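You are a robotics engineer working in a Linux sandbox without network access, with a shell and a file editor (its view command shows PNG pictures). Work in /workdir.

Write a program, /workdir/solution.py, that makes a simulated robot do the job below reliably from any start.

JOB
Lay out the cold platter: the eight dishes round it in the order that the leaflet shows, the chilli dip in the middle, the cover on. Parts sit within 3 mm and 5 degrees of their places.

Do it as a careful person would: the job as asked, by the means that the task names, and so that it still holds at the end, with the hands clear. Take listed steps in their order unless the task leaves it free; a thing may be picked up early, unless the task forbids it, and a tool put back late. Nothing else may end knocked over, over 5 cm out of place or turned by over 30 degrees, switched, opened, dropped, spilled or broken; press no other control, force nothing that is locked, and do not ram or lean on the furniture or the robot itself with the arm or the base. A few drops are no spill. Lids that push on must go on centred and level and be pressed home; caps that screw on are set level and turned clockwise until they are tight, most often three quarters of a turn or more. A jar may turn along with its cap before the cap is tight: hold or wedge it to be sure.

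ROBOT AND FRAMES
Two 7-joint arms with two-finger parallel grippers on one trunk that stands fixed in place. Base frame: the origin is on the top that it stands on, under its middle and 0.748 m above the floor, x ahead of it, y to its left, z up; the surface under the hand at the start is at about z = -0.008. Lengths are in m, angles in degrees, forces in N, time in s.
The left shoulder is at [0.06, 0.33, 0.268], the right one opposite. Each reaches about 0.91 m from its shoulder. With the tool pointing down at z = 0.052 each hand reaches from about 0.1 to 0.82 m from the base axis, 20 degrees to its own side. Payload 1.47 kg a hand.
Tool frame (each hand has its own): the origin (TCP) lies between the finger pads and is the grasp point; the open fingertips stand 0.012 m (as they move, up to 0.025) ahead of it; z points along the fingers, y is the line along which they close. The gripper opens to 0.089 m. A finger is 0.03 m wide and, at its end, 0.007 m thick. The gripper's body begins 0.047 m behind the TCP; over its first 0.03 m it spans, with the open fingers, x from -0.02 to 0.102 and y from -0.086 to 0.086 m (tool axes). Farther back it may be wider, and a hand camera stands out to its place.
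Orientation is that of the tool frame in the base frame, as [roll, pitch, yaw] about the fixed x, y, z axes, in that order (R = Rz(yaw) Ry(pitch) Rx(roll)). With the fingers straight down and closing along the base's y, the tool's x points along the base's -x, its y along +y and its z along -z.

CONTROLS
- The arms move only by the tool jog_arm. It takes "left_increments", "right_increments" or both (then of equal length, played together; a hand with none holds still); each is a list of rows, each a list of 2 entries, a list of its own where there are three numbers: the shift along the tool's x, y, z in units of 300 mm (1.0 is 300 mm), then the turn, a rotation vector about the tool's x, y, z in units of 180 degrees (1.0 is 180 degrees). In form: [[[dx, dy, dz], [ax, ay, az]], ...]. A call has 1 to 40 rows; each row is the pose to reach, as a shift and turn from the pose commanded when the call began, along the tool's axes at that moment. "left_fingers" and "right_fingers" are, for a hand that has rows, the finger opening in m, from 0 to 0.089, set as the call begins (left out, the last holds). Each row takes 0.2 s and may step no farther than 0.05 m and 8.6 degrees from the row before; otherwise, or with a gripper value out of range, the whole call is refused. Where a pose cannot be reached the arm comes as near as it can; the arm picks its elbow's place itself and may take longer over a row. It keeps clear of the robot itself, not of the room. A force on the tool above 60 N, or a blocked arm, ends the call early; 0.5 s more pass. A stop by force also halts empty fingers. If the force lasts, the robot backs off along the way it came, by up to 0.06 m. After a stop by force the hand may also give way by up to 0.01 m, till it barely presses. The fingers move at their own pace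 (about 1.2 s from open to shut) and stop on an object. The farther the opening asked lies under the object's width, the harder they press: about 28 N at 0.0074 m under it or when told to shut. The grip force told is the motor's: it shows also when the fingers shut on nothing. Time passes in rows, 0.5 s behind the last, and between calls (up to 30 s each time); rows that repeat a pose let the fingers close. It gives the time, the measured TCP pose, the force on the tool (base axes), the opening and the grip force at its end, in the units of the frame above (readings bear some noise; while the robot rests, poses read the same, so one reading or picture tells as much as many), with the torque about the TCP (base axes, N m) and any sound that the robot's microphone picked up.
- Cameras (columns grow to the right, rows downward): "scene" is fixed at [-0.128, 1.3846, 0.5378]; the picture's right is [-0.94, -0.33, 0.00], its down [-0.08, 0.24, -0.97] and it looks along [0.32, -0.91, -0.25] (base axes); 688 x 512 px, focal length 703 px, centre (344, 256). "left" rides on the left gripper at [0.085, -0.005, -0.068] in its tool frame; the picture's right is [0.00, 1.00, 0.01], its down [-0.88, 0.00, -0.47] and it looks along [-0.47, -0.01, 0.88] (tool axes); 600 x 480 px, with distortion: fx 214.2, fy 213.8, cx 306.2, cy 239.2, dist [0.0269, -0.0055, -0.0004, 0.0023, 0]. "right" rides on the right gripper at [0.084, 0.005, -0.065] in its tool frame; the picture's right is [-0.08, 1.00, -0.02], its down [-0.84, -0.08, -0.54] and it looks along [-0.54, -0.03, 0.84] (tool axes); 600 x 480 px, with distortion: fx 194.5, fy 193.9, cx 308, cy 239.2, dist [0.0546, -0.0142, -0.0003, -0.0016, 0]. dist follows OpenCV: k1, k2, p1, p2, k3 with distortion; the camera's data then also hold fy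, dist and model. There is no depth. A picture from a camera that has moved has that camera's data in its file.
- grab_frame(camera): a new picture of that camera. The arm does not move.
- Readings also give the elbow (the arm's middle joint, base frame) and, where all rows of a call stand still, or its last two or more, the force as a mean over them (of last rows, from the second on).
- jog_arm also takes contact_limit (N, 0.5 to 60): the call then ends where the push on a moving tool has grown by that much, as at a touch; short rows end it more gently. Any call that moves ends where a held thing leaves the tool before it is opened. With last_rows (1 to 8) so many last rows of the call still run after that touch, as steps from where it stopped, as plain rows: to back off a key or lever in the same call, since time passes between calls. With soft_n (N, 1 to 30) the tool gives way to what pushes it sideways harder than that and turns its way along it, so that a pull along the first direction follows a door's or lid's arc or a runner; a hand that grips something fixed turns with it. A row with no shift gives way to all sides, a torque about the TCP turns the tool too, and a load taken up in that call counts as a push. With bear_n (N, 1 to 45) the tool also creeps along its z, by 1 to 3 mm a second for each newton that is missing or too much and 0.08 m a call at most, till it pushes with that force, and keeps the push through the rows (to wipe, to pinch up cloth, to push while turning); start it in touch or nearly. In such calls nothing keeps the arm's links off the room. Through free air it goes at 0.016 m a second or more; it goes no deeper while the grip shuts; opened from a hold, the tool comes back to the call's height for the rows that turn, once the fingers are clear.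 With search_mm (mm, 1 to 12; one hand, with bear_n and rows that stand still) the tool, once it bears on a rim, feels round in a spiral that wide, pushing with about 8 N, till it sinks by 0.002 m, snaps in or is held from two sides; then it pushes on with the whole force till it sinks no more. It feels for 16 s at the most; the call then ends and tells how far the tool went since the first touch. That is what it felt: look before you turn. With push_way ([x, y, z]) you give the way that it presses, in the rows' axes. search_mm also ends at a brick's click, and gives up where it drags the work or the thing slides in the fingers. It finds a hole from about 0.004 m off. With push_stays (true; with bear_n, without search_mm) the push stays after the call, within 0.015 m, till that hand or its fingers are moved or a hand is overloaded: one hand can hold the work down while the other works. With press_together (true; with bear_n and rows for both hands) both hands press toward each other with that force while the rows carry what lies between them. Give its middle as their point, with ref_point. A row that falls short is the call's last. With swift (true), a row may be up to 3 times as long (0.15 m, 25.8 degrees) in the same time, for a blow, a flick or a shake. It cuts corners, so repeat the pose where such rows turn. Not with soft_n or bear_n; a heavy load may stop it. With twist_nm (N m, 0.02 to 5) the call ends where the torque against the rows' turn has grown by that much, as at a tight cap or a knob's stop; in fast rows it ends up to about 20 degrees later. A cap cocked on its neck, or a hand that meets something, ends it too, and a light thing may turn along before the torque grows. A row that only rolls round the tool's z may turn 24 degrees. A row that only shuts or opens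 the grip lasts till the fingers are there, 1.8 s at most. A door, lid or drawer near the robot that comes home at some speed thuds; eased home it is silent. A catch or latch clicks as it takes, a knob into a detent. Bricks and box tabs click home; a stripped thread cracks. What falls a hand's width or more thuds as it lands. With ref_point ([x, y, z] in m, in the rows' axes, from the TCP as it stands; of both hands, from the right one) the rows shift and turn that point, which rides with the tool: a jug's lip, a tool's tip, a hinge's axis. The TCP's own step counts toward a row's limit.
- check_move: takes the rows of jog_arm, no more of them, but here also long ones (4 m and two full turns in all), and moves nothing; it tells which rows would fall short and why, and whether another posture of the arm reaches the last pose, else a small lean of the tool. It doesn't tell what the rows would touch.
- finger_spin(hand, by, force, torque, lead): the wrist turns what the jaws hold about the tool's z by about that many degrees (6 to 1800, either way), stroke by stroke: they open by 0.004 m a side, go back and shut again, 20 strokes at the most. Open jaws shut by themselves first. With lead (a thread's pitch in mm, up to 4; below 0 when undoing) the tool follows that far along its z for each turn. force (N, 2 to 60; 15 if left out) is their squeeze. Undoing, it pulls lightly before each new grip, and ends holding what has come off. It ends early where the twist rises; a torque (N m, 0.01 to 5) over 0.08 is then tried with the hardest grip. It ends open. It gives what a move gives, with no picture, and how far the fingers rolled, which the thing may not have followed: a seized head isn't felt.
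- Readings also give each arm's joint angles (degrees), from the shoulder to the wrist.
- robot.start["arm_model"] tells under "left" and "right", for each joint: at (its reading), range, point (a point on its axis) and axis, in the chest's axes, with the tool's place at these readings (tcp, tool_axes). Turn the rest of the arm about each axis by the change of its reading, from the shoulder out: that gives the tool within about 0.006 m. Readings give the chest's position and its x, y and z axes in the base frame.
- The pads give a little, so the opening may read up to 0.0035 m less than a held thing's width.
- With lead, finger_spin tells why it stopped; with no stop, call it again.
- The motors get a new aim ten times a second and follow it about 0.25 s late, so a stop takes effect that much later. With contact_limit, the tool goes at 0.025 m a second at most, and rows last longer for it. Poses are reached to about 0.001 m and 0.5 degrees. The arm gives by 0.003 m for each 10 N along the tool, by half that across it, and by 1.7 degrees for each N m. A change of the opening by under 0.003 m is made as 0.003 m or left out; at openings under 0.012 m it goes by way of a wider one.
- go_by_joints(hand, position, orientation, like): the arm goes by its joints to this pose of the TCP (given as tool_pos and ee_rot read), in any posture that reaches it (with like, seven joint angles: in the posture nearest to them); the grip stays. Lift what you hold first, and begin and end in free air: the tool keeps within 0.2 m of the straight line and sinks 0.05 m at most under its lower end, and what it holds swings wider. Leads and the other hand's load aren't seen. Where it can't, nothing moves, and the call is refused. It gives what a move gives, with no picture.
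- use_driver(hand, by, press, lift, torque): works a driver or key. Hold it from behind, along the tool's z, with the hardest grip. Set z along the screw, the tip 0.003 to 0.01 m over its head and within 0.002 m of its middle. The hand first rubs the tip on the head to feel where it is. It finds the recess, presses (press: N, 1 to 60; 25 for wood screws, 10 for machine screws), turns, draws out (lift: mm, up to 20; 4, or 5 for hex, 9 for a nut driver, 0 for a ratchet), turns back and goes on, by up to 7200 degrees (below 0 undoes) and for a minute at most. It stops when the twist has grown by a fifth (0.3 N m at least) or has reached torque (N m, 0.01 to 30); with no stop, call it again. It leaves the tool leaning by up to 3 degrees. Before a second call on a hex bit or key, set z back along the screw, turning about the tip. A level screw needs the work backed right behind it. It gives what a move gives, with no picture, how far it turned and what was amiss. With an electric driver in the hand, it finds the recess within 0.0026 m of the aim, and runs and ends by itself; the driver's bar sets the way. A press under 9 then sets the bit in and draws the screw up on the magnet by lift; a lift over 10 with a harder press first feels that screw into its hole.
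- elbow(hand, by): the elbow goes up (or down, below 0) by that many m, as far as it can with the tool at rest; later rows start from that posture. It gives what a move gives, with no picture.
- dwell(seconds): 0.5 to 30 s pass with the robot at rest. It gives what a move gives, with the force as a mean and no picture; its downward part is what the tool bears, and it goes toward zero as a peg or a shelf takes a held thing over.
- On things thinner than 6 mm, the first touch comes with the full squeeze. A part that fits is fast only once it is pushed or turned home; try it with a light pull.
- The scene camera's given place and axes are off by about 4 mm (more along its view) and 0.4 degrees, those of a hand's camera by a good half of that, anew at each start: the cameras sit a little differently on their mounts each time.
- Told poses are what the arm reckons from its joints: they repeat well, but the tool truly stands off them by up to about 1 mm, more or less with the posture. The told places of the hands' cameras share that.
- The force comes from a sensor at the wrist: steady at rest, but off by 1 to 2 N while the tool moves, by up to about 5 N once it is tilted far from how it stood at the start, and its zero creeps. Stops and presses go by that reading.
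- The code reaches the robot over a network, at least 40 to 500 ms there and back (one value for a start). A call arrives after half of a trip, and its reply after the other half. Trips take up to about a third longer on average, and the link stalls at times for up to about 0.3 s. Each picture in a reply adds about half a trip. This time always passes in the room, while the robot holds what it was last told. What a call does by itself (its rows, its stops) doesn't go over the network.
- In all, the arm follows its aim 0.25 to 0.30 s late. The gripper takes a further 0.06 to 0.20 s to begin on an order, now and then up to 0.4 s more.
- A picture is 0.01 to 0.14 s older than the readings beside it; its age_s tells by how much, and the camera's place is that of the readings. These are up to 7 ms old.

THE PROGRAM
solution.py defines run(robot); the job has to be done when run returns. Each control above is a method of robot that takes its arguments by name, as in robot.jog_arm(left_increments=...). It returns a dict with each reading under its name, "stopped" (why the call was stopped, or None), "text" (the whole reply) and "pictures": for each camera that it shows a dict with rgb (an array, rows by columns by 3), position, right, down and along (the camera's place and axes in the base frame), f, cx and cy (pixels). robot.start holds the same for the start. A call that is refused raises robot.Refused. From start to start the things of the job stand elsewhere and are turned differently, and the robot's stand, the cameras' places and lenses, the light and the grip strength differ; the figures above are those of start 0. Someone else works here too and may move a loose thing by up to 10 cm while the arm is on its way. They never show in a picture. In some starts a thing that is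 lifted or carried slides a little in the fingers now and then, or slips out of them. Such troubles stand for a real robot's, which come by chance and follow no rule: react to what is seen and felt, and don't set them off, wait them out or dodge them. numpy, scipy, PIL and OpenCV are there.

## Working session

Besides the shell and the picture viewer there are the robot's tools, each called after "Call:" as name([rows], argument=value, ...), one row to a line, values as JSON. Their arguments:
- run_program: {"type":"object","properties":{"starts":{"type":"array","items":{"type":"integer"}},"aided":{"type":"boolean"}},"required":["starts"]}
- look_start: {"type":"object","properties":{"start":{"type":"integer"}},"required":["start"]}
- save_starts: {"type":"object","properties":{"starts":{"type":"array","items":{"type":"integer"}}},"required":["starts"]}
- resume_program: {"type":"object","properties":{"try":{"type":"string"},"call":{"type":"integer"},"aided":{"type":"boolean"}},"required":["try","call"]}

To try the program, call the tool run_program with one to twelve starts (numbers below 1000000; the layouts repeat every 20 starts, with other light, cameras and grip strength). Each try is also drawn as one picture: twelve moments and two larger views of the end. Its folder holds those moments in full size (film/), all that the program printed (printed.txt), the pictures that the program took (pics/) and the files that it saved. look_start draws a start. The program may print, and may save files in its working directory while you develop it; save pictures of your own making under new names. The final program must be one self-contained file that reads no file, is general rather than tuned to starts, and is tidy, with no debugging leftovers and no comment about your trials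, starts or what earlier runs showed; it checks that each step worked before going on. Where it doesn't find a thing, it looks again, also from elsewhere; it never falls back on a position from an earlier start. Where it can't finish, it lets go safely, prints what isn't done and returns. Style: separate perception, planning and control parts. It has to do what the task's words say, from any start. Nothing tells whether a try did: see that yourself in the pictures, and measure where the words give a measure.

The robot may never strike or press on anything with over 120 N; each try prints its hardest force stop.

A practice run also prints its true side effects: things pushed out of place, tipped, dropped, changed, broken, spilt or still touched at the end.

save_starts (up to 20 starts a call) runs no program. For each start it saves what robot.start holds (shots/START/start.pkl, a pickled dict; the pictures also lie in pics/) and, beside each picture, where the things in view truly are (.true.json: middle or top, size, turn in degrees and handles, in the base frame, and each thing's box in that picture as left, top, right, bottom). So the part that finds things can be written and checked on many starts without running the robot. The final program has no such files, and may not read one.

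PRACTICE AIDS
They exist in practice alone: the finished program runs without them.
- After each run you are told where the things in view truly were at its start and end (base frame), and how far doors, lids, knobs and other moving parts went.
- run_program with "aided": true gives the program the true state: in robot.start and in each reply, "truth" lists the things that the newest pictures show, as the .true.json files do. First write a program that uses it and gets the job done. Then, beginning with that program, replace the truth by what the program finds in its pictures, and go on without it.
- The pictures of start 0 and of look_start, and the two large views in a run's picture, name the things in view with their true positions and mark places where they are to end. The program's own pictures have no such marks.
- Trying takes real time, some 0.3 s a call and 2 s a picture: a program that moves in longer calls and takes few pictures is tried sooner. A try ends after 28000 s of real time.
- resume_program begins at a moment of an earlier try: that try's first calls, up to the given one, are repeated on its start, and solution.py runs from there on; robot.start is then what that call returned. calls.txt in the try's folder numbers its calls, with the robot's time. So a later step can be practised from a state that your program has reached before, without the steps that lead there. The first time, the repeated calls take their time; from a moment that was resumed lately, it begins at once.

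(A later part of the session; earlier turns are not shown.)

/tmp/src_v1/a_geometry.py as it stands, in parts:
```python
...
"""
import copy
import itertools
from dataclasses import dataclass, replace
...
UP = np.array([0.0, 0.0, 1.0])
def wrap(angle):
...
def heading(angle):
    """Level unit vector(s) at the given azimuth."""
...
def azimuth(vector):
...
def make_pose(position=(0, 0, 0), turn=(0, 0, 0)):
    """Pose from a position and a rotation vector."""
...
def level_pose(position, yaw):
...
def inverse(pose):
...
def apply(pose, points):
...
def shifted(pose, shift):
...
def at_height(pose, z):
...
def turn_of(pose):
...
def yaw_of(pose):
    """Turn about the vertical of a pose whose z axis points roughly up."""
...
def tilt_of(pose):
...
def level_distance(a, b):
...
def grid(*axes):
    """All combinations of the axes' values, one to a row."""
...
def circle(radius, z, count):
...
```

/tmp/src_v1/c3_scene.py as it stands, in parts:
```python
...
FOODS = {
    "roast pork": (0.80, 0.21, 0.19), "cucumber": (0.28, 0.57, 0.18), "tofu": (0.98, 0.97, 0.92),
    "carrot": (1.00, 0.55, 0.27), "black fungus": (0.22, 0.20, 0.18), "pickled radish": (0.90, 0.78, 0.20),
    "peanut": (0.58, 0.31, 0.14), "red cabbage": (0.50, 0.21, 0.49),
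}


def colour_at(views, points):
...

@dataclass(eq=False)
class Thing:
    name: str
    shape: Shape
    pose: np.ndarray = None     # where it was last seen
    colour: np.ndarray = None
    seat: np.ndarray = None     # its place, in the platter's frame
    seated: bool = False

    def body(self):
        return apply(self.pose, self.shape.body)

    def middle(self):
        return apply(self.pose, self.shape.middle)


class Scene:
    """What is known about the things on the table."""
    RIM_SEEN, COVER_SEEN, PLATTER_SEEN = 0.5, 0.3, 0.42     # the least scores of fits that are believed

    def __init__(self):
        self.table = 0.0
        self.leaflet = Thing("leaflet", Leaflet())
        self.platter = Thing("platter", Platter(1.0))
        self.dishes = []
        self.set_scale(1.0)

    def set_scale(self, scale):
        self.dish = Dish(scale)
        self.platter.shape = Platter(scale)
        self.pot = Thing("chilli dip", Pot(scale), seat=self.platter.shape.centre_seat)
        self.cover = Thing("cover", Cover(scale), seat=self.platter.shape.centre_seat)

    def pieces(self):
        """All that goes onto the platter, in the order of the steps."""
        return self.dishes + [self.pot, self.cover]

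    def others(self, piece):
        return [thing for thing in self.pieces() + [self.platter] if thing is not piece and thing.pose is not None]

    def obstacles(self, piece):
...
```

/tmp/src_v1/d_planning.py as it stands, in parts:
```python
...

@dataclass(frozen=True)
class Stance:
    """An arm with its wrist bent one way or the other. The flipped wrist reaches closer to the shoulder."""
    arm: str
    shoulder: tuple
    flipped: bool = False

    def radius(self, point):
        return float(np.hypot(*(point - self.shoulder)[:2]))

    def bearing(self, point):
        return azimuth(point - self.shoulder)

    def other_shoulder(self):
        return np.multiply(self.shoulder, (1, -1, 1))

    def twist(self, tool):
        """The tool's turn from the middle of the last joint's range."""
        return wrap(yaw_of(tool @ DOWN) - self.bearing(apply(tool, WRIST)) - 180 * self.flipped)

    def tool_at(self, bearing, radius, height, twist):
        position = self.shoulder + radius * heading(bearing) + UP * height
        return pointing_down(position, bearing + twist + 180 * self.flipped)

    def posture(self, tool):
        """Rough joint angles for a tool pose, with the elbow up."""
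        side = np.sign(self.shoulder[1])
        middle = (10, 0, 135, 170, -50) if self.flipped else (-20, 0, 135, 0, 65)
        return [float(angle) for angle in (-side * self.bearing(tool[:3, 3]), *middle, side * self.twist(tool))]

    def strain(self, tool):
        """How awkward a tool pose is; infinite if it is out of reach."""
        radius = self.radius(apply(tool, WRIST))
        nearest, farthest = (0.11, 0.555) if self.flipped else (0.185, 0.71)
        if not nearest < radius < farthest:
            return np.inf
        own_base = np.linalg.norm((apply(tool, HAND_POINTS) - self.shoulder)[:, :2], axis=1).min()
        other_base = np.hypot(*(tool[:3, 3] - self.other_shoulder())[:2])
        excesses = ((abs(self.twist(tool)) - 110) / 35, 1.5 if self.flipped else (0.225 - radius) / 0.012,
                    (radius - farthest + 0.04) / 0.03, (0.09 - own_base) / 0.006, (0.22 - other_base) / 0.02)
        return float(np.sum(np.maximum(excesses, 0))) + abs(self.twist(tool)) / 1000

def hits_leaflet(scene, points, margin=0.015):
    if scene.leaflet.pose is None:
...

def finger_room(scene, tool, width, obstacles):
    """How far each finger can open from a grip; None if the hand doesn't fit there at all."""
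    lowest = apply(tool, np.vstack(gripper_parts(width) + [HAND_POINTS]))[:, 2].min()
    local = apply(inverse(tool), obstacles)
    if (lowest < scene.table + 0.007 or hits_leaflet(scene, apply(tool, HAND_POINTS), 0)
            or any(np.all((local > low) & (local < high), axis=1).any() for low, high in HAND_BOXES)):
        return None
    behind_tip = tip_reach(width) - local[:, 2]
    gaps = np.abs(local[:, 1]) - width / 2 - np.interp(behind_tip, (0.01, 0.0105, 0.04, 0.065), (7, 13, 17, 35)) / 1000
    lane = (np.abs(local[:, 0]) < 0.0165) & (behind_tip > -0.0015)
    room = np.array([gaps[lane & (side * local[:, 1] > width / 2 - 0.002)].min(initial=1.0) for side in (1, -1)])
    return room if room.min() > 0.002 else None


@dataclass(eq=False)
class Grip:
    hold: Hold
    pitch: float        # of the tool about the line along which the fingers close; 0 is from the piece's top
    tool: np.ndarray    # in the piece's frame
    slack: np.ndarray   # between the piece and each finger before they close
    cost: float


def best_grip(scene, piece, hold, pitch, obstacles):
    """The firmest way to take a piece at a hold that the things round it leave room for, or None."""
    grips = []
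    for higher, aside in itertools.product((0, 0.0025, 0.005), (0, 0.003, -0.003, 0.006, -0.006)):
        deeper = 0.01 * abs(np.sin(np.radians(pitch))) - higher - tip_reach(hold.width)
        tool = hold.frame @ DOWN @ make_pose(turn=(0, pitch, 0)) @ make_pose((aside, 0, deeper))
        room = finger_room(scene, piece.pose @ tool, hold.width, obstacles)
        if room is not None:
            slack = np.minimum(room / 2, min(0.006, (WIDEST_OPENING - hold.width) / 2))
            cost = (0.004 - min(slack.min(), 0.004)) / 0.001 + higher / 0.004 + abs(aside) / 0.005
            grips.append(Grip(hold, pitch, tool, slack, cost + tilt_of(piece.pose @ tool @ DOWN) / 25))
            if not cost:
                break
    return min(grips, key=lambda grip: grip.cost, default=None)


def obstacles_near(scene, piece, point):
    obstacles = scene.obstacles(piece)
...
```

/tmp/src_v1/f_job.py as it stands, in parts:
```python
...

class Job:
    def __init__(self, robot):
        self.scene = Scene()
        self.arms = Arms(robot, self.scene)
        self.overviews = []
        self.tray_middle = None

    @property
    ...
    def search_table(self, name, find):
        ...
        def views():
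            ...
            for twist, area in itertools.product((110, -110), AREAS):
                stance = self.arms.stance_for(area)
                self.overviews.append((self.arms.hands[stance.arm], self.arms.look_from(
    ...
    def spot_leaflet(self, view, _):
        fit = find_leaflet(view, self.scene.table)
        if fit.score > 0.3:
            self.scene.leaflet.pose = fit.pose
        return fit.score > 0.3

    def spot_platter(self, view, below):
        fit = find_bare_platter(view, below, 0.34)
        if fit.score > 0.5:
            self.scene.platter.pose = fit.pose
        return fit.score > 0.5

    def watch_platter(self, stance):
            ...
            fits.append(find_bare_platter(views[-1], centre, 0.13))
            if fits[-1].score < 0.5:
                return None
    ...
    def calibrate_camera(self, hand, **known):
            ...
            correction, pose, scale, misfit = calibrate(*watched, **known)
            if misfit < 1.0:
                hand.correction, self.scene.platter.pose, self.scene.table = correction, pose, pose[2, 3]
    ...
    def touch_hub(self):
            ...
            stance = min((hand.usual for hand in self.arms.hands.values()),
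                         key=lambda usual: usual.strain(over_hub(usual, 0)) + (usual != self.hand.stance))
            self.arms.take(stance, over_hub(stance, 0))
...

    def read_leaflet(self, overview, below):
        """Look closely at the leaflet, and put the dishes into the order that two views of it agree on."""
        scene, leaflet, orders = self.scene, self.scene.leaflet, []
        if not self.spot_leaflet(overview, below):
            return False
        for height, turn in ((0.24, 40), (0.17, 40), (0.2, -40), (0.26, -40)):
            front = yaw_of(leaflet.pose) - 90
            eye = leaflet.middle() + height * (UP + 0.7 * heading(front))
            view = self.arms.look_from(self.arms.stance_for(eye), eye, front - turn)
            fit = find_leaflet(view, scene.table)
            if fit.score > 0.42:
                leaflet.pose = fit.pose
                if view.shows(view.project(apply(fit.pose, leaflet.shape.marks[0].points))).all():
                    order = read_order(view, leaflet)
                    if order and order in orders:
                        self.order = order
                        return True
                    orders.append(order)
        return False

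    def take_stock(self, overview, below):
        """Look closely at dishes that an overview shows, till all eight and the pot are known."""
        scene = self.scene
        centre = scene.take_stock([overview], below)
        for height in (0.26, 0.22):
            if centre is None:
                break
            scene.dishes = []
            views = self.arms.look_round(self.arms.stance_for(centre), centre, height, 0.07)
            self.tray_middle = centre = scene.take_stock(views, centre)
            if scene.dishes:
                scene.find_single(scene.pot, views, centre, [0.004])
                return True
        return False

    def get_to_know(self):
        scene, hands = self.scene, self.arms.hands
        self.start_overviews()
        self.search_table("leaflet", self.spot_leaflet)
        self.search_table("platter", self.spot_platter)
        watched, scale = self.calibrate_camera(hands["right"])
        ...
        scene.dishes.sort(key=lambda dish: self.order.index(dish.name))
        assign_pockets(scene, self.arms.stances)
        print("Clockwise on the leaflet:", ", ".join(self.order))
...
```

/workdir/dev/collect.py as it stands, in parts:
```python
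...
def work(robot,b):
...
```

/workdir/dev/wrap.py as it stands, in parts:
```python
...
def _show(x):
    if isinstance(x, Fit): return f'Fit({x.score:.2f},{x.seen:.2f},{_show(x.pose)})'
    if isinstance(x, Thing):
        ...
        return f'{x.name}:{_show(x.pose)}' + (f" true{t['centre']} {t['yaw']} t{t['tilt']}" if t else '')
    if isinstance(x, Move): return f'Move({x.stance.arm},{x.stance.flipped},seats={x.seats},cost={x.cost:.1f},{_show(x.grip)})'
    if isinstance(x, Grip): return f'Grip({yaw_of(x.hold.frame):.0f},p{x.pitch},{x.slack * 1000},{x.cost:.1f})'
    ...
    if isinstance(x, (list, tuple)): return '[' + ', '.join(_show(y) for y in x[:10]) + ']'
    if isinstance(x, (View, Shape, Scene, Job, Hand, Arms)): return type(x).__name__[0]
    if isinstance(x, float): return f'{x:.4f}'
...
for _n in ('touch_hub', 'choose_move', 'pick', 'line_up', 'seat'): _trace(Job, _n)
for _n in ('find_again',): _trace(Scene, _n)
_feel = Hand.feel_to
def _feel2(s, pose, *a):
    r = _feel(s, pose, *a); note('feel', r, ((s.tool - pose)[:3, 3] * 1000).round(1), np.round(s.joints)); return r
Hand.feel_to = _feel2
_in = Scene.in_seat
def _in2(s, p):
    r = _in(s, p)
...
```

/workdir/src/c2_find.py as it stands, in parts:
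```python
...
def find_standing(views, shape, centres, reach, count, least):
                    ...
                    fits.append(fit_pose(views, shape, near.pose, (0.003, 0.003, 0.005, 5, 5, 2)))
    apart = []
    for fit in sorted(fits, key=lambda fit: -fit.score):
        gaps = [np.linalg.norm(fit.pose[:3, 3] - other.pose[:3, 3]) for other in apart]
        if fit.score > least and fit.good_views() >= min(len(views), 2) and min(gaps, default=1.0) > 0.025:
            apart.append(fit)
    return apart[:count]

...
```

View /tmp/m.png

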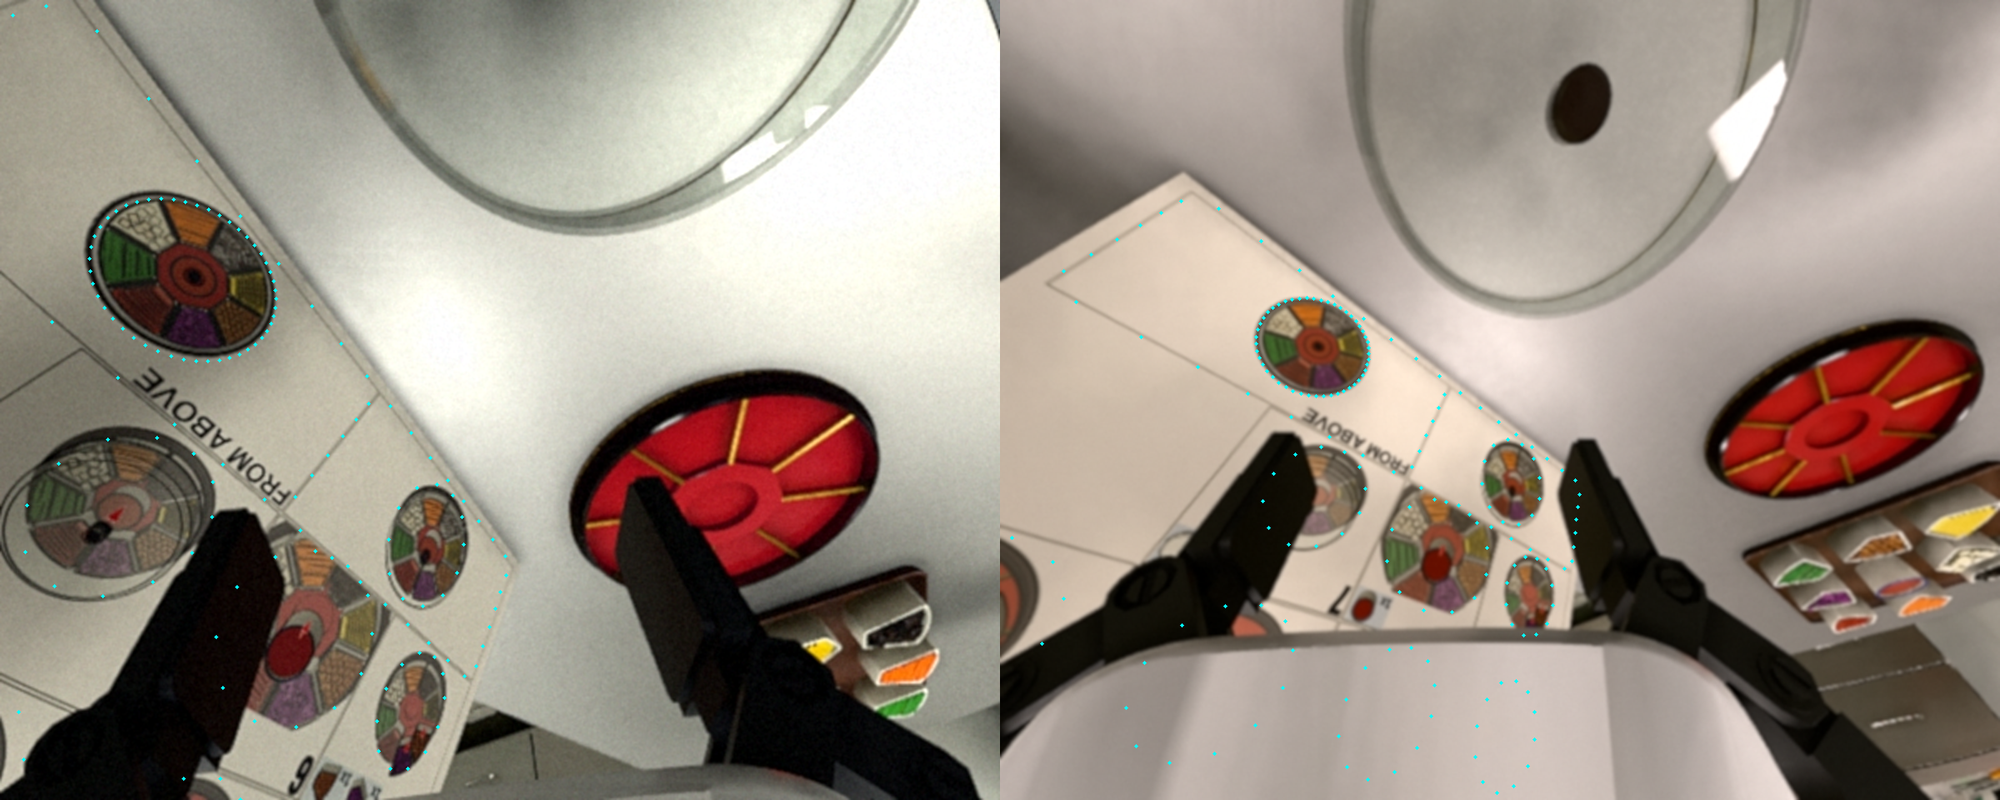

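```bash
cd /workdir && cat > /tmp/e2.py <<'EOF'
exec(open('/workdir/dev/ed.py').read())
edit('src/c2_find.py',
"""    apart = []
    for fit in sorted(fits, key=lambda fit: -fit.score):
        gaps = [np.linalg.norm(fit.pose[:3, 3] - other.pose[:3, 3]) for other in apart]
        if fit.score > least and fit.good_views() >= min(len(views), 2) and min(gaps, default=1.0) > 0.025:
            apart.append(fit)
""","""    lowest, apart = min(centre[2] for centre in centres) - 0.014, []
    for fit in sorted(fits, key=lambda fit: -fit.score):
        sound = fit.score > least and fit.good_views() >= min(len(views), 2) and fit.pose[2, 3] > lowest
        if sound and all(np.linalg.norm(fit.pose[:3, 3] - other.pose[:3, 3]) > 0.025 for other in apart):
            apart.append(fit)
""")
between('src/c3_scene.py',"@dataclass(eq=False)\nclass Thing",None,'''@dataclass(eq=False)
class Thing:
    name: str
    shape: Shape
    pose: np.ndarray = None     # where it was last seen
    home: np.ndarray = None     # where its middle was at first
    colour: np.ndarray = None
    seat: np.ndarray = None     # its place, in the platter's frame
    seated: bool = False
    least_room: float = 0.002   # that a finger needs beside it

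    def body(self):
        return apply(self.pose, self.shape.body)

    def middle(self):
        return apply(self.pose, self.shape.middle)


class Scene:
    """What is known about the things on the table."""

    def __init__(self):
        self.table = 0.0
        self.leaflet = Thing("leaflet", Leaflet())
        self.platter = Thing("platter", Platter(1.0))
        self.order = []
        self.dishes = []
        self.set_scale(1.0)

    def set_scale(self, scale):
        self.dish = Dish(scale)
        self.platter.shape = Platter(scale)
        self.pot = Thing("chilli dip", Pot(scale), seat=self.platter.shape.centre_seat)
        self.cover = Thing("cover", Cover(scale), seat=self.platter.shape.centre_seat)

    def pieces(self):
        """All that goes onto the platter, in the order of the steps."""
        return self.dishes + [self.pot, self.cover]

    def obstacles(self, piece):
        """Points on the surfaces of the other things."""
        return np.vstack([apply(thing.pose, thing.shape.surface) for thing in self.pieces() + [self.platter]
                          if thing is not piece])

    def neighbours(self, piece):
        """The pieces that stand within a finger's room of a piece, the nearest first."""
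        gaps = {other: level_distance(other.pose, piece.pose) - other.shape.radius - piece.shape.radius
                for other in self.pieces() if other is not piece}
        return [other for other in sorted(gaps, key=gaps.get) if gaps[other] < 0.02]

    def on_table(self, point, height=0.0):
        return np.array([point[0], point[1], self.table + height])

    def in_seat(self, piece):
        error = inverse(self.platter.pose @ piece.seat) @ piece.pose
        shift = apply(error, piece.shape.top) - piece.shape.top
        return (np.hypot(*shift[:2]) < 0.0025 and abs(shift[2]) < 0.003 and tilt_of(error) < 3.5
                and (piece.shape.round or abs(yaw_of(error)) < 3.5))

    def track_platter(self, views, blockers=()):
        """Find the platter, with the pieces that sit in it, where it was or else round about."""
        shape, pose = self.platter.shape, at_height(self.platter.pose, self.table)
        riders = [piece for piece in self.pieces() if piece.seated]
        shape.load = [(piece.shape, piece.seat) for piece in riders if piece is not self.cover]
        spread = (0.005, 0.005, 0.0006, 0, 0, 2)
        fit = fit_pose(views, shape, pose, spread, blockers)
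        if fit.score < CLEAR_FIT:
            poses = [pose @ level_pose((0, 0, 0), yaw) for yaw in shape.yaws]
            fit = best_of([fit] + [fit_pose(views, shape, guess.pose, spread, blockers)
                                   for view in views for guess in scan(view, shape, poses, 0.14, 3, blockers)])
        found = fit.score > FAIR_FIT and max(fit.shares) > 0.2
        if found:
            for thing in riders + [self.platter]:
                thing.pose = fit.pose @ inverse(self.platter.pose) @ thing.pose
        return found

    def track(self, piece, views, shift=0.003, turn=2):
        """Find a piece close to where it was."""
        fit = fit_pose(views, piece.shape, piece.pose, (shift, shift, 0.004, turn, turn, turn))
        found = fit.score > FAIR_FIT and fit.good_views() >= min(len(views), 2)
        if found:
            piece.pose = fit.pose
        return found

    def confirm(self, piece, views):
        """Whether the views show a piece in its seat."""
        return self.track(piece, views) and self.in_seat(piece)

    def take_stock(self, views, centre):
        """Find and name the dishes; tell the middle of those in sight, if any are."""
        fits = find_standing(views, self.dish, [self.on_table(centre, 0.004)], 0.26, len(FOODS), CLEAR_FIT)
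        if len(fits) == len(FOODS):
            colours = [food_colour(views, self.dish, fit.pose) for fit in fits]
            self.dishes = [Thing(name, self.dish, fit.pose, colour=colour)
                           for name, fit, colour in zip(name_foods(colours) or (), fits, colours)]
        return np.mean([fit.pose[:3, 3] for fit in fits], axis=0) if fits else None

    def find_single(self, piece, views, centre, heights=(0.004,)):
        """Find the pot or the cover near a centre."""
        fits = find_standing(views, piece.shape, [self.on_table(centre, z) for z in heights], 0.22, 1, FAIR_FIT)
        if fits:
            piece.pose = fits[0].pose
        return bool(fits)

    def find_dishes(self, views, centre, heights):
        """Find the known dishes near a centre, and tell which they are."""
        centres = [self.on_table(centre, z) for z in heights]
        fits = find_standing(views, self.dish, centres, 0.18, len(FOODS), FAIR_FIT)
        if not fits:
            return []
        gaps = colour_gaps([food_colour(views, self.dish, fit.pose) for fit in fits],
                           [dish.colour for dish in self.dishes])
        gaps += [[min(level_distance(fit.pose, dish.pose), 0.05) + 0.2 * (1 - fit.score) for dish in self.dishes]
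                 for fit in fits]
        pairs = [(fits[row], self.dishes[column]) for row, column in zip(*linear_sum_assignment(gaps.clip(max=0.4)))
                 if gaps[row, column] < 0.4]
        for fit, dish in pairs:
            dish.pose = fit.pose
        return [dish for _, dish in pairs]

    def find_again(self, piece, views, centre):
        """Bring all that lies round a centre up to date, and tell whether a piece is among it."""
        heights = (0.004, 0.02, 0.035)
        if level_distance(make_pose(centre), self.platter.pose) < 0.25:
            self.track_platter(views)
        found = self.find_dishes(views, centre, heights)
        for single in {self.pot, piece} - set(self.dishes):
            if self.find_single(single, views, centre, heights) or self.track(single, views):
                found.append(single)
        if piece not in found:
            blockers = [] if piece is self.cover else [thing.body() for thing in found]
            fit = find_tipped(views, piece.shape, self.on_table(centre, 0.005), 0.13, blockers)
            taken = any(np.linalg.norm(fit.pose[:3, 3] - thing.pose[:3, 3]) < 0.02
                        for thing in found if thing.shape is piece.shape)
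            if taken or fit.score < FAIR_FIT:
                return False
            piece.pose = fit.pose
        piece.seated = self.in_seat(piece)
        return True

    def free_spots(self, piece, views, spots):
        """Those of the spots where the table or the tray looks bare, with room for a piece and the fingers."""
        room = piece.shape.radius + 0.025
        obstacles = self.obstacles(piece)[:, :2]
        patch = np.array([circle(r, 0, 24) for r in np.arange(0, piece.shape.radius + 0.012, 0.004)])
        free = []
        for spot in spots:
            if np.linalg.norm(obstacles - spot[:2], axis=1).min() > room:
                for view in views:
                    pixels = view.project(spot + patch)
                    steps = np.abs(np.diff(np.log(sample(view.rgb, pixels) + 0.1), axis=0))
                    if view.shows(pixels).all() and steps.max() < 0.12:
                        free.append(spot)
                        break
        return free


''')
edit('src/c3_scene.py','''"red cabbage": (0.50, 0.21, 0.49),
}
''','''"red cabbage": (0.50, 0.21, 0.49),
}
FAIR_FIT, CLEAR_FIT = 0.42, 0.5     # scores from which a fit is believed
''')
between('src/d_planning.py',"@dataclass(frozen=True)\nclass Stance","def hits_leaflet",'''@dataclass(frozen=True)
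class Arm:
    """What an arm can reach with its elbow up."""
    name: str
    shoulder: tuple     # projected onto the base's plane

    def side(self):
        return np.sign(self.shoulder[1])

    def radius(self, point):
        return float(np.hypot(*(point - self.shoulder)[:2]))

    def bearing(self, point):
        return azimuth(point - self.shoulder)

    def other_shoulder(self):
        return np.multiply(self.shoulder, (1, -1, 1))

    def twist(self, tool):
        """The tool's turn from the middle of the last joint's range."""
        return wrap(yaw_of(tool @ DOWN) - self.bearing(apply(tool, WRIST)))

    def tool_at(self, bearing, radius, height, twist):
        return pointing_down(self.shoulder + radius * heading(bearing) + UP * height, bearing + twist)

    def posture(self, tool):
        """Rough joint angles for a tool pose."""
        first, last = -self.side() * self.bearing(tool[:3, 3]), self.side() * self.twist(tool)
        return [float(angle) for angle in (first, -20, 0, 135, 0, 65, last)]

    def strain(self, tool):
        """How awkward a tool pose is; infinite if it is out of reach."""
        wrist = apply(tool, WRIST)
        radius, other_base = self.radius(wrist), np.hypot(*(wrist - self.other_shoulder())[:2])
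        if not 0.185 < radius < 0.71 or other_base < 0.18:
            return np.inf
        own_base = np.linalg.norm((apply(tool, HAND_POINTS) - self.shoulder)[:, :2], axis=1).min()
        excesses = ((abs(self.twist(tool)) - 110) / 35, (0.225 - radius) / 0.012, (radius - 0.67) / 0.03,
                    (0.09 - own_base) / 0.006, (0.22 - other_base) / 0.02)
        return float(np.sum(np.maximum(excesses, 0))) + abs(self.twist(tool)) / 1000


''')
s=open('src/d_planning.py').read().replace('stances','arms').replace('Stance','Arm')
import re; s=re.sub(r'\bstance\b','arm',s); open('src/d_planning.py','w').write(s)
between('src/d_planning.py',"def finger_room",None,'''def finger_room(scene, tool, width, obstacles):
    """How far each finger can open from a grip; not at all if the hand doesn't fit there."""
    lowest = apply(tool, np.vstack(gripper_parts(width) + [HAND_POINTS]))[:, 2].min()
    local = apply(inverse(tool), obstacles)
    if (lowest < scene.table + 0.007 or hits_leaflet(scene, apply(tool, HAND_POINTS), 0)
            or any(np.all((local > low) & (local < high), axis=1).any() for low, high in HAND_BOXES)):
        return np.zeros(2)
    behind_tip = tip_reach(width) - local[:, 2]
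    thickness = np.interp(behind_tip, (0.01, 0.0105, 0.04, 0.065), (0.007, 0.013, 0.017, 0.035))
    gaps = np.abs(local[:, 1]) - width / 2 - thickness
    lane = (np.abs(local[:, 0]) < 0.0165) & (behind_tip > -0.0015)
    return np.array([gaps[lane & (side * local[:, 1] > width / 2 - 0.002)].min(initial=1.0) for side in (1, -1)])


def obstacles_near(scene, piece):
    obstacles = scene.obstacles(piece)
    return obstacles[np.linalg.norm(obstacles - piece.middle(), axis=1) < 0.17]


@dataclass(eq=False)
class Grip:
    hold: Hold
    pitch: float        # of the tool about the line along which the fingers close; 0 is from the piece's top
    tool: np.ndarray    # in the piece's frame
    slack: np.ndarray   # between the piece and each finger before they close
    cost: float


def best_grip(scene, piece, hold, pitch, obstacles):
    """The firmest way to take a piece at a hold that the things round it leave room for, or None."""
    grips = []
    for higher, aside in itertools.product((0, 0.0025, 0.005), (0, 0.003, -0.003, 0.006, -0.006)):
        deeper = 0.01 * abs(np.sin(np.radians(pitch))) - higher - tip_reach(hold.width)
        tool = hold.frame @ DOWN @ make_pose(turn=(0, pitch, 0)) @ make_pose((aside, 0, deeper))
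        room = finger_room(scene, piece.pose @ tool, hold.width, obstacles)
        if room.min() > piece.least_room:
            slack = np.minimum(room / 2, min(0.006, (WIDEST_OPENING - hold.width) / 2))
            cramped = max(0.004 - slack.min(), 0) / 0.001 + higher / 0.004 + abs(aside) / 0.005
            leaning = tilt_of(piece.pose @ tool @ DOWN) / 25 + abs(pitch) / 30
            grips.append(Grip(hold, pitch, tool, slack, cramped + leaning + (not hold.seats)))
            if not cramped:
                break
    return min(grips, key=lambda grip: grip.cost, default=None)


def grips_on(scene, piece, holds, pitches):
    obstacles = obstacles_near(scene, piece)
    grips = [best_grip(scene, piece, hold, pitch, obstacles) for hold, pitch in itertools.product(holds, pitches)
             if tilt_of(piece.pose @ hold.frame @ make_pose(turn=(0, -pitch, 0))) < MOST_LEAN]
    return [grip for grip in grips if grip]


@dataclass(eq=False)
class Move:
    piece: Thing
    arm: Arm
    grip: Grip
    end: np.ndarray     # the piece's pose: in the platter's frame if the move seats it, else in the base frame
    seats: bool
    cost: float


def cheapest(moves):
    """The cheapest move of each arm and rough way of gripping, best first."""
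    kinds = {}
    for move in sorted((move for move in moves if np.isfinite(move.cost)), key=lambda move: move.cost):
        kinds.setdefault((move.arm, round(yaw_of(move.grip.hold.frame) / 90), move.grip.pitch), move)
    return list(kinds.values())


def seating_grips(scene, piece):
    return grips_on(scene, piece, [hold for hold in piece.shape.holds if hold.seats], [0])


def seating_moves(scene, arms, piece, seat, grips):
    """Moves that take a piece straight to a seat."""
    moves = []
    for grip, arm in itertools.product(grips, arms):
        cost = grip.cost + arm.strain(piece.pose @ grip.tool)
        # A round piece goes in with the fingers square to the dishes' flat ends.
        for yaw in np.arange(0, 360, 45) - yaw_of(grip.hold.frame) if piece.shape.round else [0]:
            end = seat @ level_pose((0, 0, 0), yaw)
            tool = scene.platter.pose @ end @ grip.tool
            if not hits_leaflet(scene, apply(tool, HAND_POINTS), 0):
                moves.append(Move(piece, arm, grip, end, True, cost + arm.strain(tool)))
    return cheapest(moves)


def spots_near(scene, piece):
    """Places round a piece's way to the platter."""
    way = np.linspace(scene.on_table(piece.home), scene.on_table(scene.platter.middle()), 9)
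    spots = way[4] + grid(np.arange(-0.4, 0.4, 0.02), np.arange(-0.4, 0.4, 0.02), [0])
    return spots[np.linalg.norm(spots[:, None] - way, axis=2).min(axis=1) < 0.22 - piece.shape.radius]


def aside_moves(scene, arms, piece, spots):
    """Moves that stand a piece on a free spot, upright and where an arm can take it on to its seat."""
    seating = [hold for hold in piece.shape.holds if hold.seats][::12 if piece.shape.round else 1]
    onward = [(arm, hold.frame @ DOWN) for arm, hold in itertools.product(arms, seating)]
    onward = [(arm, tool, arm.strain(scene.platter.pose @ piece.seat @ tool)) for arm, tool in onward]
    ends = [level_pose(spot, yaw) for spot in spots[::len(spots) // 16 + 1] for yaw in range(0, 360, 45)]
    later = [min(cost + arm.strain(end @ tool) for arm, tool, cost in onward) for end in ends]
    # The tool leans far only with its camera up; from a tilt of up to 40 degrees, a piece falls onto its base.
    grips = grips_on(scene, piece, piece.shape.holds, range(-45, 91, 15))
    moves = []
    for arm in arms:
        costs = {grip: grip.cost + arm.strain(piece.pose @ grip.tool) for grip in grips}
        for grip in sorted((grip for grip in grips if np.isfinite(costs[grip])), key=costs.get)[:5]:
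            tilt = grip.pitch - np.clip(grip.pitch, -15, MOST_LEAN)
            for end, onward_cost in zip(ends, later):
                end = end @ make_pose(turn=tilt * grip.hold.frame[:3, 1])
                end = shifted(end, UP * (scene.table - apply(end, piece.shape.body)[:, 2].min()))
                points = np.vstack([apply(grip.tool, HAND_POINTS), piece.shape.body])
                if not hits_leaflet(scene, apply(end, points), 0.03):
                    way = level_distance(end, piece.pose) / 0.2 + arm.strain(end @ grip.tool) + abs(tilt) / 10
                    moves.append(Move(piece, arm, grip, end, False, costs[grip] + way + onward_cost))
    return cheapest(moves)


def assign_pockets(scene, arms):
    """Give the dishes their pockets. These are all alike, so the ring begins where the arms reach best."""
    scene.dishes.sort(key=lambda dish: scene.order.index(dish.name))
    grips = [seating_grips(scene, dish) for dish in scene.dishes]

    def cost(first):
        options = [seating_moves(scene, arms, dish, scene.platter.shape.pocket(first + index), grips[index])
                   for index, dish in enumerate(scene.dishes)]
        return sum(min(moves[0].cost, 6) ** 2 if moves else 36 for moves in options)

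    first = min(range(len(scene.dishes)), key=cost)
    for index, dish in enumerate(scene.dishes):
        dish.seat = scene.platter.shape.pocket(first + index)


''')
EOF
python3 /tmp/e2.py
cat > src/e_control.py <<'EOF'
# =============================================================================
# Control
# =============================================================================

TOUCH_FORCE = 5.0
TRAVEL_HEIGHT = 0.125   # of an empty hand over the table


class Setback(Exception):
    """A step didn't work."""


class Slip(Setback):
    """A held piece left the fingers."""


class Hand:
    """One arm's controls and readings."""

    def __init__(self, robot, name):
        self.robot, self.name = robot, name
        self.read(robot.start)
        shoulder = np.add(robot.start["arm_model"][name]["point"][0], robot.start["chest position"])
        self.arm = Arm(name, tuple(shoulder * (1, 1, 0)))
        self.mount = inverse(self.tool) @ View.camera_pose(robot.start["pictures"][name])
        self.correction = np.eye(4)

    def call(self, control, **arguments):
        try:
            return control(**arguments)
        except self.robot.Refused as refusal:
            raise Setback(f"the {self.name} arm refused a move ({refusal})") from refusal

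    def read(self, reply):
        self.tool = make_pose(reply[f"{self.name}_tool_pos"])
        self.tool[:3, :3] = Rotation.from_euler("xyz", reply[f"{self.name}_ee_rot"], degrees=True).as_matrix()
        self.opening = reply[f"{self.name}_gripper_width"]
        self.joints = reply[f"{self.name}_joint angles"]
        self.stopped = reply["stopped"] or ""

    def twist(self):
        """The arm's twist, counted on past half a turn as the last joint has it."""
        joint = self.joints[6] * self.arm.side()
        return joint + wrap(self.arm.twist(self.tool) - joint)

    def elbow_is_up(self):
        return abs(self.joints[2]) < 35

    def is_at(self, pose):
        error = inverse(pose) @ self.tool
        return np.linalg.norm(error[:3, 3]) < 0.004 and np.linalg.norm(turn_of(error)) < 2.5

    def look(self):
        picture = self.robot.grab_frame(camera=self.name)["pictures"][self.name]
        return View(picture, self.mount, self.opening, self.correction)

    def rows(self, poses):
        steps = [inverse(self.tool) @ pose for pose in poses]
        return {f"{self.name}_increments": [[(step[:3, 3] / 0.3).tolist(), (turn_of(step) / 180).tolist()]
                                            for step in steps]}

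    def can_follow(self, poses):
        fewer = poses[::-(len(poses) // 40 + 1)][::-1]
        return "fall short" not in self.call(self.robot.check_move, **self.rows(fewer))["text"]

    def follow(self, poses, opening=None, **options):
        """Run through poses, and tell whether the last was reached."""
        if opening is not None:
            options[f"{self.name}_fingers"] = float(np.clip(opening, 0, WIDEST_OPENING))
        for first in range(0, len(poses), 40):
            part = poses[first:first + 40]
            self.read(self.call(self.robot.jog_arm, **self.rows(part), **options))
            if "left the tool" in self.stopped:
                raise Slip("it slipped out of the fingers")
            if self.stopped or not self.is_at(part[-1]):
                return False
        return True

    def go(self, pose, step=0.03, opening=None):
        return self.follow(line_to(self.tool, pose, step), opening)

    def feel_to(self, pose, step=0.003):
        """Go slowly to a pose, and tell whether a touch ended that."""
        self.follow(line_to(self.tool, pose, step), contact_limit=TOUCH_FORCE)
        return bool(self.stopped)

    def set_fingers(self, opening):
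        self.follow([self.tool], opening)

    def withdraw(self, opening):
        """Open the fingers a little and draw them back."""
        self.set_fingers(opening)
        self.go(self.tool @ make_pose((0, 0, -0.055)), 0.012)

    def swing(self, pose):
        """Go by the joints to a pose, and arrive with the elbow up."""
        orientation = Rotation.from_matrix(pose[:3, :3]).as_euler("xyz", degrees=True)
        self.read(self.call(self.robot.go_by_joints, hand=self.name, position=pose[:3, 3].tolist(),
                            orientation=orientation.tolist(), like=self.arm.posture(pose)))


class Pilot:
    """Steers both hands round the things on the table. One works while the other waits aside."""

    def __init__(self, robot, scene):
        self.scene = scene
        self.hands = {name: Hand(robot, name) for name in ("left", "right")}
        self.hand = self.hands["left"]
        self.arms = [hand.arm for hand in self.hands.values()]

    def travel(self, pose, opening=None):
        """Take the empty hand over everything to a pose."""
        hand = self.hand
        poses = route(hand.arm, self.scene, hand.tool, hand.twist(), pose, self.scene.table + TRAVEL_HEIGHT)
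        return hand.follow(poses + line_to(poses[-1], pose, 0.025), opening)

    def settle(self, bearing, radius, twist):
        """Bring the working arm's elbow up, in the free air near its shoulder."""
        hand, arm, place = self.hand, self.hand.arm, self.hand.tool[:3, 3]
        if place[2] < 0.24 or arm.radius(place) > 0.38:
            self.travel(arm.tool_at(np.clip(arm.bearing(place), -55, 55), 0.3, 0.25, np.clip(hand.twist(), -110, 110)))
        hand.swing(arm.tool_at(bearing, radius, 0.25, twist))

    def park(self):
        self.settle(80 * self.hand.arm.side(), 0.34, 0)

    def take(self, arm, pose):
        """Make an arm the working one, ready to go to a pose."""
        change = arm != self.hand.arm
        if change:
            self.park()
            self.hand = self.hands[arm.name]
        if change or not self.hand.elbow_is_up():
            self.settle(np.clip(arm.bearing(pose[:3, 3]), -55, 55), 0.3, np.clip(arm.twist(pose), -110, 110))

    def arm_for(self, point):
        """The arm that is better placed to look at a point."""
        return min(self.arms, key=lambda arm: abs(arm.radius(point) - 0.4) + 0.08 * (arm != self.hand.arm))

    def look_from(self, arm, eye, yaw):
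        pose = view_pose(arm, self.hands[arm.name].mount, self.scene, eye, yaw)
        self.take(arm, pose)
        self.travel(pose, WIDEST_OPENING)
        return self.hand.look()

    def look_round(self, centre, height=0.22, aside=0.07):
        """Views of a centre from three sides."""
        arm = self.arm_for(centre)
        yaws = arm.bearing(centre) + np.array([-110, 0, 110]) * (-1 if self.hand.twist() > 0 else 1)
        return [self.look_from(arm, self.scene.on_table(centre, height) + aside * heading(yaw), yaw) for yaw in yaws]

    def carry(self, piece, held, end):
        """Lift a held piece just clear of the others, take it to above where the tool is to end, and tell if it did."""
        hand, load = self.hand, apply(held, piece.shape.body)
        height = carry_height(hand.arm, self.scene, piece, hand.tool, end, load)
        if hand.tool[2, 3] < height - 0.002 and not hand.go(at_height(hand.tool, height), 0.015):
            return False
        return hand.follow(route(hand.arm, self.scene, hand.tool, hand.twist(), end, height, load))


EOF
cat > /tmp/e3.py <<'EOF'
exec(open('/workdir/dev/ed.py').read())
import re
s=open('src/f_job.py').read().lstrip('\n')
s=s.replace('self.arms.stances','@@A').replace('self.arms','self.pilot').replace('@@A','self.pilot.arms').replace('Arms(','Pilot(').replace('stance_for','arm_for').replace('.usual','.arm').replace('hand.stance','hand.arm').replace('usual','arm')
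s=re.sub(r'\bstance\b','arm',s); open('src/f_job.py','w').write(s)
between('src/f_job.py','AREAS = ','class Job','''AREAS = np.array([(0.33, -0.15, 0), (0.33, -0.45, 0), (0.33, 0.2, 0), (0.33, 0.45, 0), (0.5, -0.2, 0), (0.5, 0.2, 0)])
HIGH = 0.34     # of a hand that clears the leaflet
TRIES = 12      # for each piece


''')
edit('src/f_job.py',"        self.tray_middle = None\n","","misfit < 1.0","misfit < 2.0",
'''        if fit.score > 0.3:
            self.scene.leaflet.pose = fit.pose
        return fit.score > 0.3
''','''        if fit.score > LEAFLET_FIT:
            self.scene.leaflet.pose = fit.pose
        return fit.score > LEAFLET_FIT
''','''        if fit.score > 0.5:
            self.scene.platter.pose = fit.pose
        return fit.score > 0.5
''','''        if fit.score > CLEAR_FIT:
            self.scene.platter.pose = fit.pose
        return fit.score > CLEAR_FIT
''',"fits[-1].score < 0.5","fits[-1].score < CLEAR_FIT")
edit('src/c3_scene.py',"FAIR_FIT, CLEAR_FIT = 0.42, 0.5     #","LEAFLET_FIT, FAIR_FIT, CLEAR_FIT = 0.35, 0.42, 0.5      #")
between('src/f_job.py','    def read_leaflet',None,'''    def read_leaflet(self, overview, below):
        """Look closely at the leaflet, till two views of it agree on the order of the dishes."""
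        scene, leaflet, orders = self.scene, self.scene.leaflet, []
        if not self.spot_leaflet(overview, below):
            return False
        for height, turn in ((0.26, 40), (0.2, 40), (0.23, 60), (0.3, 50), (0.26, -40)):
            front = yaw_of(leaflet.pose) - 90
            eye = leaflet.middle() + height * (UP + 0.7 * heading(front))
            view = self.pilot.look_from(self.pilot.arm_for(eye), eye, front - turn)
            if self.spot_leaflet(view, below):
                scene.order = read_order(view, leaflet)
                if scene.order and scene.order in orders:
                    return True
                orders.append(scene.order)
        return False

    def take_stock(self, overview, below):
        """Look closely at dishes that an overview shows, till all eight are known."""
        scene = self.scene
        centre = scene.take_stock([overview], below)
        for height in (0.26, 0.22):
            if centre is None:
                break
            scene.dishes = []
            views = self.pilot.look_round(centre, height)
            centre = scene.take_stock(views, centre)
            if scene.dishes:
                scene.find_single(scene.pot, views, centre)
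                return True
        return False

    def get_to_know(self):
        scene, hands = self.scene, self.pilot.hands
        self.start_overviews()
        self.search_table("leaflet", self.spot_leaflet)
        self.search_table("platter", self.spot_platter)
        watched, scale = self.calibrate_camera(hands["right"])
        scene.set_scale(scale)
        scene.table = self.touch_hub()
        hands["right"].correction = calibrate(*watched, table=scene.table, scale=scale)[0]
        self.search_table("order on the leaflet", self.read_leaflet)
        print("Clockwise on the leaflet:", ", ".join(scene.order))
        self.search_table("cover", lambda view, below: scene.find_single(scene.cover, [view], below))
        self.calibrate_camera(hands["left"], table=scene.table, scale=scale)
        self.search_table("set of dishes", self.take_stock)
        if scene.pot.pose is None:
            self.search_table("dip", lambda view, below: scene.find_single(scene.pot, [view], below))
        for piece in scene.pieces():
            piece.home = piece.middle()
        assign_pockets(scene, self.pilot.arms)

    # ----- Moving one piece -----

    def feasible(self, moves):
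        """The best of the moves that an arm can really follow, with that arm ready for it; or None."""
        scene = self.scene
        for move in sorted(moves, key=lambda move: move.cost + 0.5 * (move.arm != self.hand.arm))[:10]:
            start = move.piece.pose @ move.grip.tool
            end = (scene.platter.pose if move.seats else np.eye(4)) @ move.end @ move.grip.tool
            self.pilot.take(move.arm, start)
            there = route(move.arm, scene, self.hand.tool, self.hand.twist(), start, scene.table + TRAVEL_HEIGHT)
            onward = route(move.arm, scene, start, move.arm.twist(start), end, end[2, 3] + 0.045)
            if self.hand.can_follow(there + [start] + onward + [end]):
                return move
        return None

    def choose_move(self, piece):
        """A move to the piece's seat; or else one that stands it, or what is in its way, on a free spot."""
        scene, arms = self.scene, self.pilot.arms
        move = self.feasible(seating_moves(scene, arms, piece, piece.seat, seating_grips(scene, piece)))
        if move:
            return move
        for other in [piece] + scene.neighbours(piece):
            spots = spots_near(scene, other)
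            spots = scene.free_spots(other, self.pilot.look_round(spots.mean(axis=0), HIGH), spots)
            move = self.feasible(aside_moves(scene, arms, other, spots))
            if move:
                return move
        raise Setback("no hand can get at it")

    def pick(self, piece, grip):
        """Look at a piece from just above, grip it, and give its pose in the tool frame."""
        scene, hand, width = self.scene, self.hand, grip.hold.width
        if not self.pilot.travel(piece.pose @ grip.tool @ make_pose((0, 0, -0.05)), WIDEST_OPENING):
            raise Setback("the arm didn't get to it")
        if abs(grip.pitch) <= 30:
            view = hand.look()
            if not scene.track(piece, [view], 0.008, 5):
                raise Setback("it isn't where it was")
            for other in scene.neighbours(piece):
                scene.track(other, [view])
        grip = best_grip(scene, piece, grip.hold, grip.pitch, obstacles_near(scene, piece))
        if not grip:
            piece.least_room += 0.001
            raise Setback("there is no room for the fingers")
        tool = piece.pose @ grip.tool @ make_pose((0, (grip.slack[0] - grip.slack[1]) / 2, 0))
        opening = width + grip.slack.sum()
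        hand.set_fingers(opening)
        hand.go(tool @ make_pose((0, 0, -0.05 if grip.pitch else -0.03)))
        hand.feel_to(tool, 0.004)
        if not hand.is_at(tool):
            hand.withdraw(opening)
            piece.least_room += 0.001
            raise Setback("the fingers met something")
        hand.set_fingers(width - 0.012)
        if not -0.005 < hand.opening - width < 0.003:
            hand.withdraw(opening)
            raise Setback("the fingers didn't close on it properly")
        return inverse(grip.tool)

    def line_up(self, piece, held, seat):
        """Bring a held piece to above its seat. Gives how it is held then, and the tool's pose that seats it."""
        scene, hand = self.scene, self.hand
        for _ in range(5):
            end = scene.platter.pose @ seat @ inverse(held)
            if not self.pilot.carry(piece, held, end):
                break
            view = hand.look()
            fit = fit_held(view, piece.shape, view.tool @ held)
            if fit.score > 0.35:
                held = inverse(view.tool) @ fit.pose
            blockers = [] if piece is scene.cover else [apply(view.tool @ held, piece.shape.body)]
            if not scene.track_platter([view], blockers):
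                raise Setback("the platter isn't where it was")
            exact = scene.platter.pose @ seat @ inverse(held)
            if level_distance(exact, end) < 0.004:
                hand.go(at_height(exact, hand.tool[2, 3]))
                return held, exact
        raise Setback("it can't be lined up with its seat")

    def seat(self, piece, held, seat):
        """Lower a held piece into its seat; where it is held up early or meets nothing, line it up anew."""
        for _ in range(3):
            held, end = self.line_up(piece, held, seat)
            if self.hand.feel_to(shifted(end, -0.006 * UP)) and self.hand.tool[2, 3] < end[2, 3] + 0.0035:
                return
        raise Setback("it doesn't sink into its seat")

    def set_down(self, piece, held, end):
        if not (self.pilot.carry(piece, held, end) and self.hand.feel_to(shifted(end, -0.008 * UP))):
            raise Setback("it can't be set down there")

    def put_back(self, piece, held, origin):
        """Take a held piece back toward where it was, and lower it till it stands."""
        self.pilot.carry(piece, held, origin)
        gap = apply(self.hand.tool @ held, piece.shape.body)[:, 2].min() - self.scene.table
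        self.hand.feel_to(shifted(self.hand.tool, -(gap + 0.008) * UP))

    def make(self, move):
        """Carry a move out. Whatever happens, the hand ends empty and clear."""
        piece, hand = move.piece, self.hand
        piece.seated = False
        held = self.pick(piece, move.grip)
        origin = hand.tool
        try:
            if move.seats:
                self.seat(piece, held, move.end)
            else:
                self.set_down(piece, held, move.end @ inverse(held))
        except Setback as setback:
            if not isinstance(setback, Slip):
                self.put_back(piece, held, origin)
            raise
        finally:
            piece.pose = hand.tool @ held
            hand.withdraw(move.grip.hold.width + 0.008)
        if move.seats:
            piece.pose = self.scene.platter.pose @ move.end
            views = [hand.look()]
            piece.seated = self.scene.track_platter(views) and self.scene.confirm(piece, views)

    # ----- Checking -----

    def search_round(self, thing, find):
        """Try find on views from three sides: of where a thing should be, then of the rest of the work area."""
        scene = self.scene
        tray = np.mean([dish.home for dish in scene.dishes], axis=0)
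        places = [(thing.middle(), 0.07), (thing.middle(), 0.12)]
        places += [(centre, 0.1) for centre in np.linspace(tray, scene.cover.home, 5)]
        if not any(find(self.pilot.look_round(centre, aside=aside), centre) for centre, aside in places):
            raise Setback(f"the {thing.name} can't be found")

    def find_again(self, piece):
        self.search_round(piece, lambda views, centre: self.scene.find_again(piece, views, centre))

    def review(self):
        """Look the whole platter over, and find whatever has left its seat."""
        scene, doubtful = self.scene, []

        def inspect(views, _):
            found = scene.track_platter(views)
            if found:
                doubtful.extend(piece for piece in scene.pieces() if piece.seated and not scene.confirm(piece, views))
            return found

        self.search_round(scene.platter, inspect)
        for piece in doubtful:
            self.find_again(piece)

    def lay_out(self):
        scene = self.scene
        tries = dict.fromkeys(scene.pieces(), 0)
        while piece := next((piece for piece in scene.pieces() if not piece.seated), None):
            tries[piece] += 1
            if tries[piece] > TRIES:
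                raise Setback(f"the {piece.name} won't go into its place")
            try:
                move = self.choose_move(piece)
                piece = move.piece
                self.make(move)
            except Setback as setback:
                print(f"The {piece.name}: {setback}; looking again.")
            if not piece.seated:
                self.find_again(piece)
            if not piece.seated or piece in (scene.dishes[-1], scene.pot):
                self.review()


def run(robot):
    job = Job(robot)
    try:
        job.get_to_know()
        job.lay_out()
        print("The platter is laid out and covered.")
    except Setback as setback:
        left = [piece.name for piece in job.scene.pieces() if not piece.seated]
        print(f"Stopped: {setback}. Not in place: {', '.join(left if job.scene.dishes else ['the dishes'] + left)}.")
    with contextlib.suppress(Setback):
        job.pilot.park()
''')
edit('src/a_geometry.py','import copy\n','import contextlib\nimport copy\n')
edit('dev/wrap.py',"{x.stance.arm},{x.stance.flipped}","{x.piece.name},{x.arm.name}","{x.seen:.2f}","{x.good_views()}","Hand, Arms","Hand, Pilot",
"for _n in ('find_again',): _trace(Scene, _n)","""for _n in ('find_again',): _trace(Scene, _n)
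_fp = fit_pose
def fit_pose(*a, **k):
    f = _fp(*a, **k); who = sys._getframe(1)
    if who.f_code.co_name in ('track', 'track_platter') and (f.score < .56 or who.f_locals.get('shift', 0) > .005):
        note(who.f_code.co_name, _show(who.f_locals.get('piece')), '->', _show(f))
    return f""")
EOF
python3 /tmp/e3.py && dev/build.sh dev/wrap.py; grep -n "front - turn" -B3 /tmp/src_v1/f_job.py | head; python3 -m pyflakes solution.py 2>&1 | head
```

```text
1785 solution.py
112-        for height, turn in ((0.24, 40), (0.17, 40), (0.2, -40), (0.26, -40)):
113-            front = yaw_of(leaflet.pose) - 90
114-            eye = leaflet.middle() + height * (UP + 0.7 * heading(front))
115:            view = self.arms.look_from(self.arms.stance_for(eye), eye, front - turn)
python3.13: No module named pyflakes
```

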